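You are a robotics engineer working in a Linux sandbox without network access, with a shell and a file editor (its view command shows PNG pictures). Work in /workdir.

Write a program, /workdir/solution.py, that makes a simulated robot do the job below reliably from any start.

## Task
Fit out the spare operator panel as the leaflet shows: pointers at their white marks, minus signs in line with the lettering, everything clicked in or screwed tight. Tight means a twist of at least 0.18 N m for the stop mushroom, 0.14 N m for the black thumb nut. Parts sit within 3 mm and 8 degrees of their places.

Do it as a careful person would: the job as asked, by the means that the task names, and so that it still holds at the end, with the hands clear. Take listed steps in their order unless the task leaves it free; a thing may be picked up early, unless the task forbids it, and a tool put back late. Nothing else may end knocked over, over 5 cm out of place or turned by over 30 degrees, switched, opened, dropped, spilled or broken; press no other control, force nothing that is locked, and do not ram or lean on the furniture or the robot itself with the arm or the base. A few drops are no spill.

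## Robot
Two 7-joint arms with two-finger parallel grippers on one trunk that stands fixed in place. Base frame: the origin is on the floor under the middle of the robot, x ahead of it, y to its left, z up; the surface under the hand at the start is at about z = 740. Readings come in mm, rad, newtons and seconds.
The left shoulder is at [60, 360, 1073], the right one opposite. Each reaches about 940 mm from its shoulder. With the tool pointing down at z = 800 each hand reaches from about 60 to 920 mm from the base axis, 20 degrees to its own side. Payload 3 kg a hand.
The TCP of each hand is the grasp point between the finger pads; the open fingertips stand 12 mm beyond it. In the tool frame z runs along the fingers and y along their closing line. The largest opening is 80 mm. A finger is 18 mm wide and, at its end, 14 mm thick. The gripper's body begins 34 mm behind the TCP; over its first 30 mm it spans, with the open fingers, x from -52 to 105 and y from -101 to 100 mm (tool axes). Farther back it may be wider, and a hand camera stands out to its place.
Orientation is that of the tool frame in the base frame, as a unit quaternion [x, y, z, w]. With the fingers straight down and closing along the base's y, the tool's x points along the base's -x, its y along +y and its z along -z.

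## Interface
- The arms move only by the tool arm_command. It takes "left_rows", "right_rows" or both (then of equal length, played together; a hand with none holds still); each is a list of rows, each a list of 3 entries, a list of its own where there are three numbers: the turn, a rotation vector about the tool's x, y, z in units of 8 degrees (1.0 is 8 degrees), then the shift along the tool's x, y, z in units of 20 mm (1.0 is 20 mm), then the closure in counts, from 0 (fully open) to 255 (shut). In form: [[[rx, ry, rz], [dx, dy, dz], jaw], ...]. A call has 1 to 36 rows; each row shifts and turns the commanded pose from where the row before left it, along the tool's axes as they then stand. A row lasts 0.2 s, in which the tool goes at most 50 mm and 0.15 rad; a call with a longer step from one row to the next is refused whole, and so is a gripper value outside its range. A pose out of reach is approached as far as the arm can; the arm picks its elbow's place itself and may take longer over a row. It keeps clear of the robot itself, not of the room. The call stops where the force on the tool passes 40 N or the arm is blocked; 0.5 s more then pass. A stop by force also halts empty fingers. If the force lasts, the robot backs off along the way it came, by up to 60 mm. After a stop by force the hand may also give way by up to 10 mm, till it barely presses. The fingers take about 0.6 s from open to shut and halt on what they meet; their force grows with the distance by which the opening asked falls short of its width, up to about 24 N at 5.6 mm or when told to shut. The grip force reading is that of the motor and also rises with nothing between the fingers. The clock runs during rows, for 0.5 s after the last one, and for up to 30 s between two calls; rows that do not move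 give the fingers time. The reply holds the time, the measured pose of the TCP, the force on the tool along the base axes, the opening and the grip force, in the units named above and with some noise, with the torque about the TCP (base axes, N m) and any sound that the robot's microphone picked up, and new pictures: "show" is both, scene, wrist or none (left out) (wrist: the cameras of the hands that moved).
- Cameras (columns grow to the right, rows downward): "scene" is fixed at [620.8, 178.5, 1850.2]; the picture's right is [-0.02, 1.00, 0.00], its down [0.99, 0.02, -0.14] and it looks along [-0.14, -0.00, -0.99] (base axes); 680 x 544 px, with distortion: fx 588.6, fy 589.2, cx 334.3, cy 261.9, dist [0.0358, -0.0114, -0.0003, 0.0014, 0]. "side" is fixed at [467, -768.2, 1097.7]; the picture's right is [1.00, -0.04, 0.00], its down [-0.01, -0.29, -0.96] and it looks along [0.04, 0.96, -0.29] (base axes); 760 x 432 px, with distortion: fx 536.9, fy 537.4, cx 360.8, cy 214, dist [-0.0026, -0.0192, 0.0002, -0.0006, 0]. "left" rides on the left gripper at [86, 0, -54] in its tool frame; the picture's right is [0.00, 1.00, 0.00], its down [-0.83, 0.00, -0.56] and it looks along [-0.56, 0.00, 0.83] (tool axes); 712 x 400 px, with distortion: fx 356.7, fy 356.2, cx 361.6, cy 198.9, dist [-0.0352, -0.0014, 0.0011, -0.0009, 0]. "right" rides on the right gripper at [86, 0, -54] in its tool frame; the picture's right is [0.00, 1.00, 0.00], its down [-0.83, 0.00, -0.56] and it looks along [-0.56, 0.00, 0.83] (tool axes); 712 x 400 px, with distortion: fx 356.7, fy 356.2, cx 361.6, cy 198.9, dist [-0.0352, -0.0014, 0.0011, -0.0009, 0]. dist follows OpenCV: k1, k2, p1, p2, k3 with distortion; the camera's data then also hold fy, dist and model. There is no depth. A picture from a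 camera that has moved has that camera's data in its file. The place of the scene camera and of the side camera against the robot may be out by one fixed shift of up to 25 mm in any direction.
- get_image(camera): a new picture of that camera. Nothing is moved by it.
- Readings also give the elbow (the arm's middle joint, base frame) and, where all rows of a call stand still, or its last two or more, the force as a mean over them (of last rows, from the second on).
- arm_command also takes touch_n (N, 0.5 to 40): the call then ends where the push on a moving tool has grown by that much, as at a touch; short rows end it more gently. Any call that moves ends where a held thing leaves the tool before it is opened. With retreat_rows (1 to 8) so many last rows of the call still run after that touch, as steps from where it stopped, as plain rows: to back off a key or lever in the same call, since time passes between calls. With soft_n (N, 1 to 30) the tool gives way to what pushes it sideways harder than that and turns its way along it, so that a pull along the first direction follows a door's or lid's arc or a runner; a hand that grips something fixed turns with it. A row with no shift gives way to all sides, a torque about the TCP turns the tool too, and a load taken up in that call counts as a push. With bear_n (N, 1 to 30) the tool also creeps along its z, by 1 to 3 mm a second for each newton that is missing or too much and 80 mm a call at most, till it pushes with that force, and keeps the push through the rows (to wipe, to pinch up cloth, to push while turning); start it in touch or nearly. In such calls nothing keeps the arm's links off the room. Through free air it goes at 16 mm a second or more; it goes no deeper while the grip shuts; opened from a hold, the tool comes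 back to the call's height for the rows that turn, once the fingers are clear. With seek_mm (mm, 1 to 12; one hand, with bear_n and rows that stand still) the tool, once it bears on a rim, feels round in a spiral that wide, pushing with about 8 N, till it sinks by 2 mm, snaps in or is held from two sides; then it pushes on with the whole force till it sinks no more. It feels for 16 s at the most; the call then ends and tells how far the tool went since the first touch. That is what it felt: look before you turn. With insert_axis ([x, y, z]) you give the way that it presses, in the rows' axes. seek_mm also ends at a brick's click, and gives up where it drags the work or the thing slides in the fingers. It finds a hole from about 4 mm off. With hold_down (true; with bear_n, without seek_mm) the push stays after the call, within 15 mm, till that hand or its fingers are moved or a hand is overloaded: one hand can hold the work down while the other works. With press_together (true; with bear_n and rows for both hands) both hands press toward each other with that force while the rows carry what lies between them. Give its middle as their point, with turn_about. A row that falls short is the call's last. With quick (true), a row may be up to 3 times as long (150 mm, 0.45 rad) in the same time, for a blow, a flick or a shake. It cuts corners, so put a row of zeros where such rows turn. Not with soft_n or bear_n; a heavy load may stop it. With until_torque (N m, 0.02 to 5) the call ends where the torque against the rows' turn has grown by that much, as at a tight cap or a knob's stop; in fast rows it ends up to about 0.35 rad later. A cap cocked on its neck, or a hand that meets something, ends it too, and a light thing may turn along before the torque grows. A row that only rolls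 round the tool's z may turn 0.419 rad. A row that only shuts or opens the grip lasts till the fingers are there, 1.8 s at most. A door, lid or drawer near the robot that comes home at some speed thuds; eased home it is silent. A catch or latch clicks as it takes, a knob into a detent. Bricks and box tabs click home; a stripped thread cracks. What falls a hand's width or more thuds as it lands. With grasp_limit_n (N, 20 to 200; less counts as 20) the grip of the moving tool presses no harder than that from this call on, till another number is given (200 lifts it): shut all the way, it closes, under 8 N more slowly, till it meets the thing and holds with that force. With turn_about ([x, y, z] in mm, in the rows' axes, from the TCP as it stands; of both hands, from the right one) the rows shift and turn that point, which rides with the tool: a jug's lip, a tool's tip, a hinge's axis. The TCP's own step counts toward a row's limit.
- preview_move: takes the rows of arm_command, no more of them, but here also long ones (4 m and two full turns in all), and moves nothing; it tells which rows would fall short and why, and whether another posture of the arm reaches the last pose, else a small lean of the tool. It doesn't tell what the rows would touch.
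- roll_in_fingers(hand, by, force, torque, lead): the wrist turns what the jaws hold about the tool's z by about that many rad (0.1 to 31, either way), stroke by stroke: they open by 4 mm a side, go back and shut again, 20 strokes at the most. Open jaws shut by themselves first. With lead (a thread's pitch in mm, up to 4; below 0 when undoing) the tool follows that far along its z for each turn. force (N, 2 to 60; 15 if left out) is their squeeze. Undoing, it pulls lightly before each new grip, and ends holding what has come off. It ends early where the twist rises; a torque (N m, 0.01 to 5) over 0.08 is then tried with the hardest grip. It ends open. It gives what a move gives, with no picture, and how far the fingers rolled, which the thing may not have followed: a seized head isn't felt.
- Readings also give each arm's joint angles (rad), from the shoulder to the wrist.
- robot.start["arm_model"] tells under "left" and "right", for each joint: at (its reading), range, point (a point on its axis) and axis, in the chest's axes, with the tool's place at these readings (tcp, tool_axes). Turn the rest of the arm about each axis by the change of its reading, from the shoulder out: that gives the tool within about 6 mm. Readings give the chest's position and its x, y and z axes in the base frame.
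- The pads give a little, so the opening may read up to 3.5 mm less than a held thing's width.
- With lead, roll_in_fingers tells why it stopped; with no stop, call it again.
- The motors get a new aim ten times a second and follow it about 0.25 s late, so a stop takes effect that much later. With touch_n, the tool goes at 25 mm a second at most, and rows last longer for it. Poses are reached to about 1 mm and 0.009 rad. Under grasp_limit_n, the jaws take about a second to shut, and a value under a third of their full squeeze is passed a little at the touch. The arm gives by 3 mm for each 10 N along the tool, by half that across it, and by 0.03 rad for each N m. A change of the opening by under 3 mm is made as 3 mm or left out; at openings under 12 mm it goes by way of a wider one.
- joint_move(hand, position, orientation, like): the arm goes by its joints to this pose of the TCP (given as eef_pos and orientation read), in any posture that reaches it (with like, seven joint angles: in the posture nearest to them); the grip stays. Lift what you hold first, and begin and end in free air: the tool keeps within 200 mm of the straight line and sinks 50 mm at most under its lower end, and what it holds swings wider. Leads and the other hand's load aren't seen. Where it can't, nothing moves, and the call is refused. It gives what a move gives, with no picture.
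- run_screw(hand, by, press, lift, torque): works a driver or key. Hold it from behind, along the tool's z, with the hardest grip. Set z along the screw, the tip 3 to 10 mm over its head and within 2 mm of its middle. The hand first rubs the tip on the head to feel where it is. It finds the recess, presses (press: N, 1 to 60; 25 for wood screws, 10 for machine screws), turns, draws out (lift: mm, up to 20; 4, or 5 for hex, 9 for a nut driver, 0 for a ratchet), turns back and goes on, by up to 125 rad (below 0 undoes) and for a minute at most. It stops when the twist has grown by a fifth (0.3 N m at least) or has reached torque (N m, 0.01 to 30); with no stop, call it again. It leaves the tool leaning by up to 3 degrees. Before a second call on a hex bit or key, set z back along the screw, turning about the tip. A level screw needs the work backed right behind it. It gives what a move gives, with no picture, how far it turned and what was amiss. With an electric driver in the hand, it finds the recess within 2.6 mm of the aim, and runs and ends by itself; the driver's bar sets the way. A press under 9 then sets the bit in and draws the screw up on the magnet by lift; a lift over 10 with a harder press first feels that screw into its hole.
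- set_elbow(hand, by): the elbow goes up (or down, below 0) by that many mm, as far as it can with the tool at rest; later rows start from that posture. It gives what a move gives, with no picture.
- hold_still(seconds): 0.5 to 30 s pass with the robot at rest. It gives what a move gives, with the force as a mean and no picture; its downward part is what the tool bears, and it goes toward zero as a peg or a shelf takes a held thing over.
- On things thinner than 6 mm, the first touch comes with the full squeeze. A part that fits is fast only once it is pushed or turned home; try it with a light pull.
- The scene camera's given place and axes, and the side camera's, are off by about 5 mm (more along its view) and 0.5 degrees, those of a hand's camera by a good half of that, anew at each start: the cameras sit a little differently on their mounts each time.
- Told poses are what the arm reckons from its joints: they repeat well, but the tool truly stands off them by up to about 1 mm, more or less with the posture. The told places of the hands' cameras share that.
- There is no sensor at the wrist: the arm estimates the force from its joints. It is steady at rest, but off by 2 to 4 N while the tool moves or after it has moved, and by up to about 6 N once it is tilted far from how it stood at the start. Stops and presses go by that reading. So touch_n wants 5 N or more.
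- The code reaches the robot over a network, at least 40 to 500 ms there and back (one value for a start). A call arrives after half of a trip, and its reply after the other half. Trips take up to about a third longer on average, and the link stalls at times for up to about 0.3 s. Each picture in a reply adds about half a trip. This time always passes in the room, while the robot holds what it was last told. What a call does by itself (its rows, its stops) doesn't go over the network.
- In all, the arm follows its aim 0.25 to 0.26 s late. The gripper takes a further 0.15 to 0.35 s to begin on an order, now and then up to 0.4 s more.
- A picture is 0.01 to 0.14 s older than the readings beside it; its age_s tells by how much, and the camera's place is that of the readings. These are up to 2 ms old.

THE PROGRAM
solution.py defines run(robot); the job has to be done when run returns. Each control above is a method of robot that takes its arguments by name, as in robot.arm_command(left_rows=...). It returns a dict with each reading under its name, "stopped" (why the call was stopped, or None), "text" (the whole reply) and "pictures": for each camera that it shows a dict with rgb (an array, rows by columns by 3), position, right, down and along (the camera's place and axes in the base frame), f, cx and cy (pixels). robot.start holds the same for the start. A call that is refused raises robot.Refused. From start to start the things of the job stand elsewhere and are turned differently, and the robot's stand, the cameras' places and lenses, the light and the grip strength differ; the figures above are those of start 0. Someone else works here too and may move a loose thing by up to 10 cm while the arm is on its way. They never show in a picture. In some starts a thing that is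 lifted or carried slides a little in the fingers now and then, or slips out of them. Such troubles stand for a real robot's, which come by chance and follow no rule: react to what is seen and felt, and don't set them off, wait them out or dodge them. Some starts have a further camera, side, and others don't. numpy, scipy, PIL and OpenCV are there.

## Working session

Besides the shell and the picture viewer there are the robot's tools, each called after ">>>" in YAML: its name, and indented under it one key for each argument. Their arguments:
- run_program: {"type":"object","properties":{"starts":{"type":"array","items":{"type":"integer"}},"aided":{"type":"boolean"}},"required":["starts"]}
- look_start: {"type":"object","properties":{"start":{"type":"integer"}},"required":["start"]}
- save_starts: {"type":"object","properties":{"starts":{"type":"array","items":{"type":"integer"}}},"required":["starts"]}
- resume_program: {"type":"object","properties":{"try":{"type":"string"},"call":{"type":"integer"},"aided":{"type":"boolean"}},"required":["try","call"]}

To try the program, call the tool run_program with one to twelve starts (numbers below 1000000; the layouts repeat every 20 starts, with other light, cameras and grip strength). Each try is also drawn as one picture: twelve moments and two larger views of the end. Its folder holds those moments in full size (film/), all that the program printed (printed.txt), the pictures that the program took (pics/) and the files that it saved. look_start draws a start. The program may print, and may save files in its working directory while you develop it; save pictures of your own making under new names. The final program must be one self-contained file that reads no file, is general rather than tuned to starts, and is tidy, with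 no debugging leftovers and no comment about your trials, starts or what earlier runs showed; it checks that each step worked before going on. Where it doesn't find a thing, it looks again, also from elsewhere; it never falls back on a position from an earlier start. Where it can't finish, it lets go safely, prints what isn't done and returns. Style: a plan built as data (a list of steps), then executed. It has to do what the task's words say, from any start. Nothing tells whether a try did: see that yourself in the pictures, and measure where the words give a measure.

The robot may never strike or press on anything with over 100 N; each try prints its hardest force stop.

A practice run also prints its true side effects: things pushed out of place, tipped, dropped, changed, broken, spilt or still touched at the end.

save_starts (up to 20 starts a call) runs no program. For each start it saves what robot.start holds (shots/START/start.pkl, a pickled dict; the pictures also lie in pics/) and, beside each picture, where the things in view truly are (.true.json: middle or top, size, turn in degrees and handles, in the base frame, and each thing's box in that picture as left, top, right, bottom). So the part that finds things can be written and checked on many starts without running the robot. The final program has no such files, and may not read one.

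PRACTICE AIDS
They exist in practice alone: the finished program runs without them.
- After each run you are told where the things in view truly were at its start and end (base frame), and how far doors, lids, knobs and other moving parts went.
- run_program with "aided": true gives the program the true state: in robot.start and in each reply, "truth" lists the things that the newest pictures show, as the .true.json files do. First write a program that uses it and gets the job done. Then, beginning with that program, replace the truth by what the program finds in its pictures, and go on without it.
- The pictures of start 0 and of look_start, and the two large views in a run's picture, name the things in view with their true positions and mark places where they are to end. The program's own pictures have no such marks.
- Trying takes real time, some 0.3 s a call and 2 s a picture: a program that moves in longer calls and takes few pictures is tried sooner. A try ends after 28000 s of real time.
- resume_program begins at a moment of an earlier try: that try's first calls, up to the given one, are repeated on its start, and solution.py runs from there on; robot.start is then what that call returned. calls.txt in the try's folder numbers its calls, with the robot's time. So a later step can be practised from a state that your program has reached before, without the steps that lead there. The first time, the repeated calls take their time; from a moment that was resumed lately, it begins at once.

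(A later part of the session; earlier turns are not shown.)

>>> run_program:
  starts: [215,235,200,214,216,217]
  aided: true

```text
start 215: the program ran to its end; ended at 1694 s after 887 calls; force stops 0; side effects: none; picture: runs/029_start215/film.png
truly, at the start (base frame, mm): stop collar middle [787.0, 360.0, 745.0], turned 81.0 degrees; scale ring middle [863.0, -231.0, 744.0], turned 173.0 degrees; hand feed wheel middle [894.0, -92.0, 748.0], turned 100.0 degrees; green lamp lens middle [854.0, 482.0, 751.0], turned -66.0 degrees; orange lamp lens middle [542.0, -9.0, 751.0], turned 76.0 degrees; red lamp lens middle [906.0, 156.0, 751.0], turned -2.0 degrees; green push button middle [613.0, 474.0, 753.0], turned -59.0 degrees; red push button middle [929.0, 376.0, 753.0], turned -117.0 degrees; white push button middle [619.0, 122.0, 753.0], turned 113.0 degrees; blue push button middle [620.0, 268.0, 753.0], turned -102.0 degrees; pointer knob middle [680.0, 289.0, 749.0], turned 165.0 degrees; pointer knob middle [544.0, 277.0, 749.0], turned 152.0 degrees; pointer knob middle [456.0, -248.0, 749.0], turned -130.0 degrees; white plus keycap middle [791.0, -174.0, 750.0], turned -40.0 degrees; yellow minus keycap middle [619.0, -267.0, 750.0], turned 144.0 degrees; yellow minus keycap middle [552.0, 35.0, 750.0], turned 128.0 degrees
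truly, at the end (base frame, mm): stop collar middle [772.0, 176.0, 791.0], turned 96.0 degrees; scale ring middle [675.0, -61.0, 790.0], turned 158.0 degrees; hand feed wheel middle [675.0, -62.0, 804.0], turned 39.0 degrees; green lamp lens middle [783.0, 112.0, 790.0], turned 95.0 degrees; orange lamp lens middle [783.0, 72.0, 790.0], turned 101.0 degrees; red lamp lens middle [783.0, 32.0, 790.0], turned 103.0 degrees; green push button middle [670.0, 185.0, 788.0], turned -59.0 degrees; red push button middle [670.0, 137.0, 788.0], turned -71.0 degrees; white push button middle [670.0, 89.0, 788.0], turned 53.0 degrees; blue push button middle [670.0, 41.0, 788.0], turned -116.0 degrees; pointer knob middle [729.0, 116.0, 798.0], turned -90.0 degrees; pointer knob middle [729.0, 64.0, 798.0], turned -90.0 degrees; pointer knob middle [729.0, 12.0, 798.0], turned -90.0 degrees; white plus keycap middle [797.0, -62.0, 788.0], turned 0.0 degrees; yellow minus keycap middle [737.0, -62.0, 788.0], turned 90.0 degrees; yellow minus keycap middle [767.0, -32.0, 788.0], turned 89.0 degrees
Trying again: the white button isn't where it was.
The panel is fitted out.

start 235: the program ran to its end; ended at 1642 s after 847 calls; force stops 0; side effects: none; picture: runs/029_start235/film.png
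truly, at the start (base frame, mm): stop collar middle [787.0, 360.0, 745.0], turned 81.0 degrees; scale ring middle [863.0, -231.0, 744.0], turned 173.0 degrees; hand feed wheel middle [894.0, -92.0, 748.0], turned 100.0 degrees; green lamp lens middle [854.0, 482.0, 751.0], turned -66.0 degrees; orange lamp lens middle [542.0, -9.0, 751.0], turned 76.0 degrees; red lamp lens middle [906.0, 156.0, 751.0], turned -2.0 degrees; green push button middle [613.0, 474.0, 753.0], turned -59.0 degrees; red push button middle [929.0, 376.0, 753.0], turned -117.0 degrees; white push button middle [619.0, 122.0, 753.0], turned 113.0 degrees; blue push button middle [620.0, 268.0, 753.0], turned -102.0 degrees; pointer knob middle [680.0, 289.0, 749.0], turned 165.0 degrees; pointer knob middle [544.0, 277.0, 749.0], turned 152.0 degrees; pointer knob middle [456.0, -248.0, 749.0], turned -130.0 degrees; white plus keycap middle [791.0, -174.0, 750.0], turned -40.0 degrees; yellow minus keycap middle [619.0, -267.0, 750.0], turned 144.0 degrees; yellow minus keycap middle [552.0, 35.0, 750.0], turned 128.0 degrees
truly, at the end (base frame, mm): stop collar middle [773.0, 176.0, 791.0], turned 96.0 degrees; scale ring middle [675.0, -62.0, 790.0], turned 158.0 degrees; hand feed wheel middle [675.0, -61.0, 804.0], turned 39.0 degrees; green lamp lens middle [783.0, 112.0, 790.0], turned 97.0 degrees; orange lamp lens middle [783.0, 72.0, 790.0], turned 97.0 degrees; red lamp lens middle [783.0, 32.0, 790.0], turned 101.0 degrees; green push button middle [670.0, 185.0, 788.0], turned -60.0 degrees; red push button middle [670.0, 137.0, 788.0], turned -72.0 degrees; white push button middle [670.0, 89.0, 788.0], turned -174.0 degrees; blue push button middle [670.0, 41.0, 788.0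], turned -99.0 degrees; pointer knob middle [729.0, 116.0, 798.0], turned -90.0 degrees; pointer knob middle [729.0, 64.0, 798.0], turned -90.0 degrees; pointer knob middle [729.0, 12.0, 798.0], turned -91.0 degrees; white plus keycap middle [797.0, -62.0, 788.0], turned 0.0 degrees; yellow minus keycap middle [737.0, -62.0, 788.0], turned 90.0 degrees; yellow minus keycap middle [767.0, -32.0, 788.0], turned 90.0 degrees
The panel is fitted out.

start 200: the program ran to its end; ended at 1658 s after 797 calls; force stops 0; side effects: none; picture: runs/029_start200/film.png
truly, at the start (base frame, mm): stop collar middle [593.0, 541.0, 745.0], turned 73.0 degrees; scale ring middle [664.0, -142.0, 744.0], turned 110.0 degrees; hand feed wheel middle [689.0, -234.0, 748.0], turned -121.0 degrees; green lamp lens middle [783.0, 421.0, 751.0], turned 11.0 degrees; orange lamp lens middle [399.0, 171.0, 751.0], turned -114.0 degrees; red lamp lens middle [698.0, 217.0, 751.0], turned -86.0 degrees; green push button middle [622.0, 435.0, 753.0], turned -144.0 degrees; red push button middle [426.0, 296.0, 753.0], turned -118.0 degrees; white push button middle [737.0, 350.0, 753.0], turned 147.0 degrees; blue push button middle [427.0, 96.0, 753.0], turned 86.0 degrees; pointer knob middle [313.0, 411.0, 749.0], turned 0.0 degrees; pointer knob middle [532.0, 393.0, 749.0], turned -77.0 degrees; pointer knob middle [486.0, -191.0, 749.0], turned 162.0 degrees; white plus keycap middle [797.0, -164.0, 750.0], turned -85.0 degrees; yellow minus keycap middle [420.0, -51.0, 750.0], turned -161.0 degrees; yellow minus keycap middle [712.0, -2.0, 750.0], turned 47.0 degrees
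truly, at the end (base frame, mm): stop collar middle [623.0, 226.0, 791.0], turned 88.0 degrees; scale ring middle [525.0, -12.0, 790.0], turned 66.0 degrees; hand feed wheel middle [525.0, -12.0, 804.0], turned -121.0 degrees; green lamp lens middle [633.0, 162.0, 790.0], turned 107.0 degrees; orange lamp lens middle [633.0, 122.0, 790.0], turned 94.0 degrees; red lamp lens middle [633.0, 82.0, 790.0], turned 163.0 degrees; green push button middle [520.0, 235.0, 788.0], turned -144.0 degrees; red push button middle [520.0, 187.0, 788.0], turned -179.0 degrees; white push button middle [520.0, 139.0, 788.0], turned 131.0 degrees; blue push button middle [520.0, 91.0, 788.0], turned 41.0 degrees; pointer knob middle [579.0, 62.0, 798.0], turned -90.0 degrees; pointer knob middle [579.0, 166.0, 798.0], turned -89.0 degrees; pointer knob middle [579.0, 114.0, 798.0], turned -91.0 degrees; white plus keycap middle [617.0, -42.0, 788.0], turned -90.0 degrees; yellow minus keycap middle [587.0, -12.0, 788.0], turned -90.0 degrees; yellow minus keycap middle [617.0, 18.0, 788.0], turned 89.0 degrees
The panel is fitted out.

start 214: the program ran to its end; ended at 1446 s after 786 calls; force stops 0; side effects: none; picture: runs/029_start214/film.png
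truly, at the start (base frame, mm): stop collar middle [687.0, 286.0, 745.0], turned -75.0 degrees; scale ring middle [660.0, -245.0, 744.0], turned -8.0 degrees; hand feed wheel middle [505.0, -332.0, 748.0], turned 178.0 degrees; green lamp lens middle [529.0, 490.0, 751.0], turned -139.0 degrees; orange lamp lens middle [804.0, 405.0, 751.0], turned 156.0 degrees; red lamp lens middle [650.0, 358.0, 751.0], turned 49.0 degrees; green push button middle [711.0, 206.0, 753.0], turned -131.0 degrees; red push button middle [439.0, 133.0, 753.0], turned -121.0 degrees; white push button middle [591.0, 313.0, 753.0], turned -167.0 degrees; blue push button middle [733.0, 75.0, 753.0], turned -113.0 degrees; pointer knob middle [562.0, 412.0, 749.0], turned 128.0 degrees; pointer knob middle [486.0, 394.0, 749.0], turned -58.0 degrees; pointer knob middle [404.0, -46.0, 749.0], turned 119.0 degrees; white plus keycap middle [390.0, 2.0, 750.0], turned 153.0 degrees; yellow minus keycap middle [702.0, -128.0, 750.0], turned -122.0 degrees; yellow minus keycap middle [640.0, -159.0, 750.0], turned -25.0 degrees
truly, at the end (base frame, mm): stop collar middle [623.0, 175.0, 791.0], turned -60.0 degrees; scale ring middle [525.0, -62.0, 790.0], turned -8.0 degrees; hand feed wheel middle [525.0, -62.0, 804.0], turned 177.0 degrees; green lamp lens middle [633.0, 112.0, 790.0], turned 141.0 degrees; orange lamp lens middle [633.0, 72.0, 790.0], turned 119.0 degrees; red lamp lens middle [633.0, 32.0, 790.0], turned 121.0 degrees; green push button middle [520.0, 185.0, 788.0], turned -131.0 degrees; red push button middle [520.0, 137.0, 788.0], turned -165.0 degrees; white push button middle [520.0, 89.0, 788.0], turned -167.0 degrees; blue push button middle [520.0, 41.0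, 788.0], turned -83.0 degrees; pointer knob middle [579.0, 64.0, 798.0], turned -90.0 degrees; pointer knob middle [579.0, 12.0, 798.0], turned -91.0 degrees; pointer knob middle [579.0, 116.0, 798.0], turned -91.0 degrees; white plus keycap middle [617.0, -92.0, 788.0], turned -179.0 degrees; yellow minus keycap middle [617.0, -32.0, 788.0], turned -90.0 degrees; yellow minus keycap middle [587.0, -62.0, 788.0], turned -89.0 degrees
The panel is fitted out.

start 216: the program ran to its end; ended at 1457 s after 770 calls; force stops 0; side effects: none; picture: runs/029_start216/film.png
truly, at the start (base frame, mm): stop collar middle [504.0, 426.0, 745.0], turned 63.0 degrees; scale ring middle [795.0, -456.0, 744.0], turned -147.0 degrees; hand feed wheel middle [454.0, -389.0, 748.0], turned -101.0 degrees; green lamp lens middle [404.0, 227.0, 751.0], turned 0.0 degrees; orange lamp lens middle [694.0, 18.0, 751.0], turned 59.0 degrees; red lamp lens middle [284.0, 252.0, 751.0], turned -57.0 degrees; green push button middle [522.0, 344.0, 753.0], turned 97.0 degrees; red push button middle [667.0, 181.0, 753.0], turned 125.0 degrees; white push button middle [720.0, 117.0, 753.0], turned 24.0 degrees; blue push button middle [512.0, 230.0, 753.0], turned -76.0 degrees; pointer knob middle [593.0, 215.0, 749.0], turned -25.0 degrees; pointer knob middle [389.0, 63.0, 749.0], turned -82.0 degrees; pointer knob middle [634.0, -360.0, 749.0], turned 89.0 degrees; white plus keycap middle [720.0, -189.0, 750.0], turned 79.0 degrees; yellow minus keycap middle [674.0, -249.0, 750.0], turned -5.0 degrees; yellow minus keycap middle [399.0, -228.0, 750.0], turned -172.0 degrees
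truly, at the end (base frame, mm): stop collar middle [624.0, 76.0, 791.0], turned 46.0 degrees; scale ring middle [525.0, -162.0, 790.0], turned -147.0 degrees; hand feed wheel middle [525.0, -161.0, 804.0], turned -86.0 degrees; green lamp lens middle [633.0, 12.0, 790.0], turned 100.0 degrees; orange lamp lens middle [633.0, -28.0, 790.0], turned -60.0 degrees; red lamp lens middle [633.0, -68.0, 790.0], turned 127.0 degrees; green push button middle [520.0, 85.0, 788.0], turned 97.0 degrees; red push button middle [520.0, 37.0, 788.0], turned 125.0 degrees; white push button middle [520.0, -11.0, 788.0], turned -6.0 degrees; blue push button middle [520.0, -59.0, 788.0], turned -93.0 degrees; pointer knob middle [579.0, 16.0, 798.0], turned -91.0 degrees; pointer knob middle [579.0, -36.0, 798.0], turned -90.0 degrees; pointer knob middle [579.0, -88.0, 798.0], turned -90.0 degrees; white plus keycap middle [647.0, -162.0, 788.0], turned 89.0 degrees; yellow minus keycap middle [617.0, -132.0, 788.0], turned -90.0 degrees; yellow minus keycap middle [587.0, -162.0, 788.0], turned -89.0 degrees
Trying again: the stop collar isn't where it was.
The panel is fitted out.

start 217: the program ran to its end; ended at 1639 s after 843 calls; force stops 0; side effects: none; picture: runs/029_start217/film.png
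truly, at the start (base frame, mm): stop collar middle [766.0, -24.0, 745.0], turned 123.0 degrees; scale ring middle [804.0, -376.0, 744.0], turned -112.0 degrees; hand feed wheel middle [701.0, -274.0, 748.0], turned -32.0 degrees; green lamp lens middle [522.0, 138.0, 751.0], turned -105.0 degrees; orange lamp lens middle [850.0, 224.0, 751.0], turned -178.0 degrees; red lamp lens middle [492.0, 237.0, 751.0], turned -151.0 degrees; green push button middle [442.0, 197.0, 753.0], turned 97.0 degrees; red push button middle [512.0, -67.0, 753.0], turned -86.0 degrees; white push button middle [771.0, 75.0, 753.0], turned -99.0 degrees; blue push button middle [488.0, 19.0, 753.0], turned -135.0 degrees; pointer knob middle [618.0, 420.0, 749.0], turned -128.0 degrees; pointer knob middle [468.0, 114.0, 749.0], turned 120.0 degrees; pointer knob middle [637.0, -367.0, 749.0], turned -9.0 degrees; white plus keycap middle [789.0, -98.0, 750.0], turned -61.0 degrees; yellow minus keycap middle [512.0, -205.0, 750.0], turned 153.0 degrees; yellow minus keycap middle [761.0, -154.0, 750.0], turned -163.0 degrees
truly, at the end (base frame, mm): stop collar middle [674.0, 76.0, 791.0], turned 48.0 degrees; scale ring middle [575.0, -162.0, 790.0], turned -112.0 degrees; hand feed wheel middle [576.0, -162.0, 804.0], turned -2.0 degrees; green lamp lens middle [683.0, 12.0, 790.0], turned 130.0 degrees; orange lamp lens middle [683.0, -28.0, 790.0], turned 105.0 degrees; red lamp lens middle [683.0, -68.0, 790.0], turned 91.0 degrees; green push button middle [570.0, 85.0, 788.0], turned 97.0 degrees; red push button middle [570.0, 37.0, 788.0], turned -26.0 degrees; white push button middle [570.0, -11.0, 788.0], turned -84.0 degrees; blue push button middle [570.0, -59.0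, 788.0], turned -180.0 degrees; pointer knob middle [629.0, -88.0, 798.0], turned -90.0 degrees; pointer knob middle [629.0, 16.0, 798.0], turned -89.0 degrees; pointer knob middle [629.0, -36.0, 798.0], turned -91.0 degrees; white plus keycap middle [697.0, -162.0, 788.0], turned -89.0 degrees; yellow minus keycap middle [637.0, -162.0, 788.0], turned 89.0 degrees; yellow minus keycap middle [667.0, -132.0, 788.0], turned -90.0 degrees
Trying again: the minus keycap isn't where it was.
The panel is fitted out.
```

```bash
cd /workdir/dev; cat > stats.py <<'EOF'
import sys,re,glob,numpy as np,collections
np.set_printoptions(suppress=True,precision=1,linewidth=200)
D=collections.defaultdict(list)
for f in sorted(sum((glob.glob('/workdir/runs/%s_start*/log.txt'%p) for p in sys.argv[1:]),[])):
    name=None
    for l in open(f):
        if l.startswith('STEP'): name=l.split('(')[0].split()[-1]
        w=l.split()
        if not w: continue
        n=[float(x) for x in re.findall(r'-?\d+\.?\d*',l)]
        if w[0] in('in','seek','down','grip'): D[w[0],name].append(n[:3]+[n[5] if w[0]!='grip' else n[7]])
        if w[0] in('push','press'): D[w[0]+' '+w[-1],name].append(n[:3]+[n[5]])
        if w[0] in ('TROUBLE','STOPPED:','REFUSED','NO','not','no') or 'out of reach' in l: print(f.split('/')[-2],l.strip()[:170])
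        if w[0]=='calibrated': D['cal',w[1]].append([n[4],n[5],n[2],n[3]])
for k in sorted(D):
    a=np.array(D[k]); print('%-22s n%3d'%(' '.join(k),len(a)),'dz',np.percentile(a[:,2],[0,10,50,90,100]),'xy',np.percentile(np.hypot(a[:,0],a[:,1]),[50,100]),'fz',np.percentile(a[:,3],[0,50,100]))
EOF
python3 stats.py 029; grep -h roll ../runs/029_start215/log.txt | cut -c1-330
```

```text
029_start215 TROUBLE the white button isn't where it was
029_start215 NO VIEW right [ 48.  166.   24.4] 0 -20
029_start216 TROUBLE the stop collar isn't where it was
029_start217 TROUBLE the minus keycap isn't where it was
029_start235 NO VIEW right [ 48.  166.   24.4] 0 -20
cal left               n  6 dz [784.6 785.2 786.  786.4 786.5] xy [6. 6.] fz [-0.3  0.   0.1]
cal right              n  6 dz [785.5 785.7 786.  786.5 786.6] xy [6. 6.] fz [-0.3 -0.   0.1]
down keycap            n  1 dz [-0.1 -0.1 -0.1 -0.1 -0.1] xy [0.5 0.5] fz [0.2 0.2 0.2]
down lens              n 29 dz [-2.1 -1.4  0.4  0.9  1.6] xy [0.5 1.1] fz [-1.9  2.4  6.1]
down wheel             n  2 dz [-0.1 -0.   0.3  0.6  0.7] xy [0.6 0.9] fz [0.9 3.  5. ]
grip button            n 24 dz [-0.9 -0.5 -0.1  0.5  1. ] xy [0.4 1.4] fz [-0.9  1.2  3. ]
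grip collar            n  6 dz [-0.3 -0.2  0.   0.3  0.4] xy [0.5 0.7] fz [-0.5  1.   2.6]
grip keycap            n 25 dz [-0.7 -0.4  0.   0.4  0.6] xy [0.6 1.3] fz [-1.8  0.1  2. ]
grip knob              n 18 dz [-1.1 -0.8 -0.1  0.4  1.1] xy [0.3 0.9] fz [-1.   1.1  4.3]
grip lens              n 47 dz [-0.8 -0.3  0.   0.6  1. ] xy [0.4 0.9] fz [-2.   1.1  5.3]
grip mushroom          n  6 dz [-0.7 -0.6  0.   0.2  0.3] xy [0.3 0.7] fz [-1.1  1.4  2.7]
grip nut               n  6 dz [-0.5 -0.4 -0.1  0.3  0.6] xy [0.3 0.6] fz [-1.2 -0.2  2.2]
grip ring              n  6 dz [-0.8 -0.6  0.   0.4  0.5] xy [0.4 0.5] fz [-1.2 -0.3  2. ]
grip wheel             n  8 dz [-0.5 -0.4  0.1  0.3  0.4] xy [0.7 1.1] fz [-1.3 -0.4  0.8]
in button              n 24 dz [-0.4  0.9  1.6  7.4 10.5] xy [0.4 1.2] fz [-1.   1.7  6.8]
in collar              n  6 dz [-0.4 -0.3 -0.2  0.1  0.1] xy [0.5 0.9] fz [1.3 2.9 5.9]
in keycap              n 24 dz [0.3 1.3 2.2 6.8 8.2] xy [0.9 2.2] fz [-1.3  0.9  3.1]
in knob                n 18 dz [ 0.4  1.2  9.3 10.8 11.7] xy [0.6 1.6] fz [-2.   1.4  5. ]
in lens                n 18 dz [ 1.   1.4  1.9  8.5 10.7] xy [0.4 1.3] fz [-1.2  2.3  4.7]
in mushroom            n  6 dz [3.8 4.  4.6 4.9 4.9] xy [0.4 0.6] fz [-1.   0.9  3.9]
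in nut                 n  6 dz [7.5 7.7 8.1 8.3 8.4] xy [0.6 1.4] fz [-1.6  1.4  5.1]
in ring                n  6 dz [-0.3 -0.1  0.2  1.3  1.9] xy [0.5 1.2] fz [-1.8  0.7  3.4]
in wheel               n  6 dz [-0.5 -0.2  0.4  0.8  0.9] xy [0.6 1.2] fz [0.1 2.5 5.9]
press True button      n  1 dz [0. 0. 0. 0. 0.] xy [0.5 0.5] fz [23.9 23.9 23.9]
push False button      n  2 dz [-1.3 -1.3 -1.3 -1.3 -1.3] xy [0.2 0.2] fz [16.3 18.4 20.4]
push False knob        n 10 dz [-0.9 -0.3  0.4  1.3  1.9] xy [1.6 3.4] fz [13.6 17.6 20. ]
push False lens        n 11 dz [0.4 0.7 1.2 1.9 2.9] xy [0.6 2.1] fz [14.2 17.3 20.5]
push True button       n 21 dz [-1.1 -0.5 -0.2  0.1  3.3] xy [0.4 1.7] fz [11.1 15.8 27.5]
push True keycap       n 18 dz [-0.3 -0.2  0.5  1.1  2.1] xy [0.9 3.4] fz [ 8.9 14.8 19.9]
push True knob         n 18 dz [-2.4 -1.9 -0.5  0.   0.5] xy [1.2 3.5] fz [13.3 21.8 25.6]
push True lens         n 17 dz [-0.4 -0.1  0.3  1.5  2.8] xy [0.4 2.2] fz [19.1 23.7 29.2]
seek button            n  3 dz [-0.3 -0.2  0.4  0.6  0.7] xy [1.2 1.5] fz [-0.1  0.9  1.3]
seek keycap            n  6 dz [-1.7 -1.4  0.4  1.3  1.6] xy [2.7 3.2] fz [0.5 1.2 3.4]
seek knob              n 10 dz [-0.7  0.1  0.6  1.2  1.4] xy [1.6 3.6] fz [0.9 2.6 4.8]
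seek lens              n  5 dz [0.3 0.4 1.3 2.8 3.2] xy [0.8 2. ] fz [0.9 2.7 4.1]
   roll [ 48.5 127.9  40.9] ['fingers rolled: 6.301', 'strokes: 3']
   roll [ 48.  128.   40.3] ['fingers rolled: 6.301', 'strokes: 4']
   roll [ 46.7 128.1  38.2] ['fingers rolled: 6.301', 'strokes: 4']
   roll [ 47.2 127.1  36.7] ['fingers rolled: 0.017', 'strokes: 2', 'stopped: the twist at the wrist rose to the torque asked for']
   roll [ -50.3 -113.6   48.7] ['fingers rolled: 6.301', 'strokes: 3']
   roll [ -50.2 -113.6   47. ] ['fingers rolled: 6.301', 'strokes: 3']
   roll [ -50.5 -113.4   45.9] ['fingers rolled: 6.301', 'strokes: 3']
   roll [ -49.8 -114.    45.9] ['fingers rolled: 6.301', 'strokes: 3']
   roll [ -49.7 -114.1   43.3] ['fingers rolled: 6.301', 'strokes: 3']
   roll [ -49.3 -114.2   43. ] ['fingers rolled: 6.301', 'strokes: 3']
   roll [ -50.9 -112.9   42.4] ['fingers rolled: 0.035', 'strokes: 2', 'stopped: the twist at the wrist rose to the torque asked for']
```

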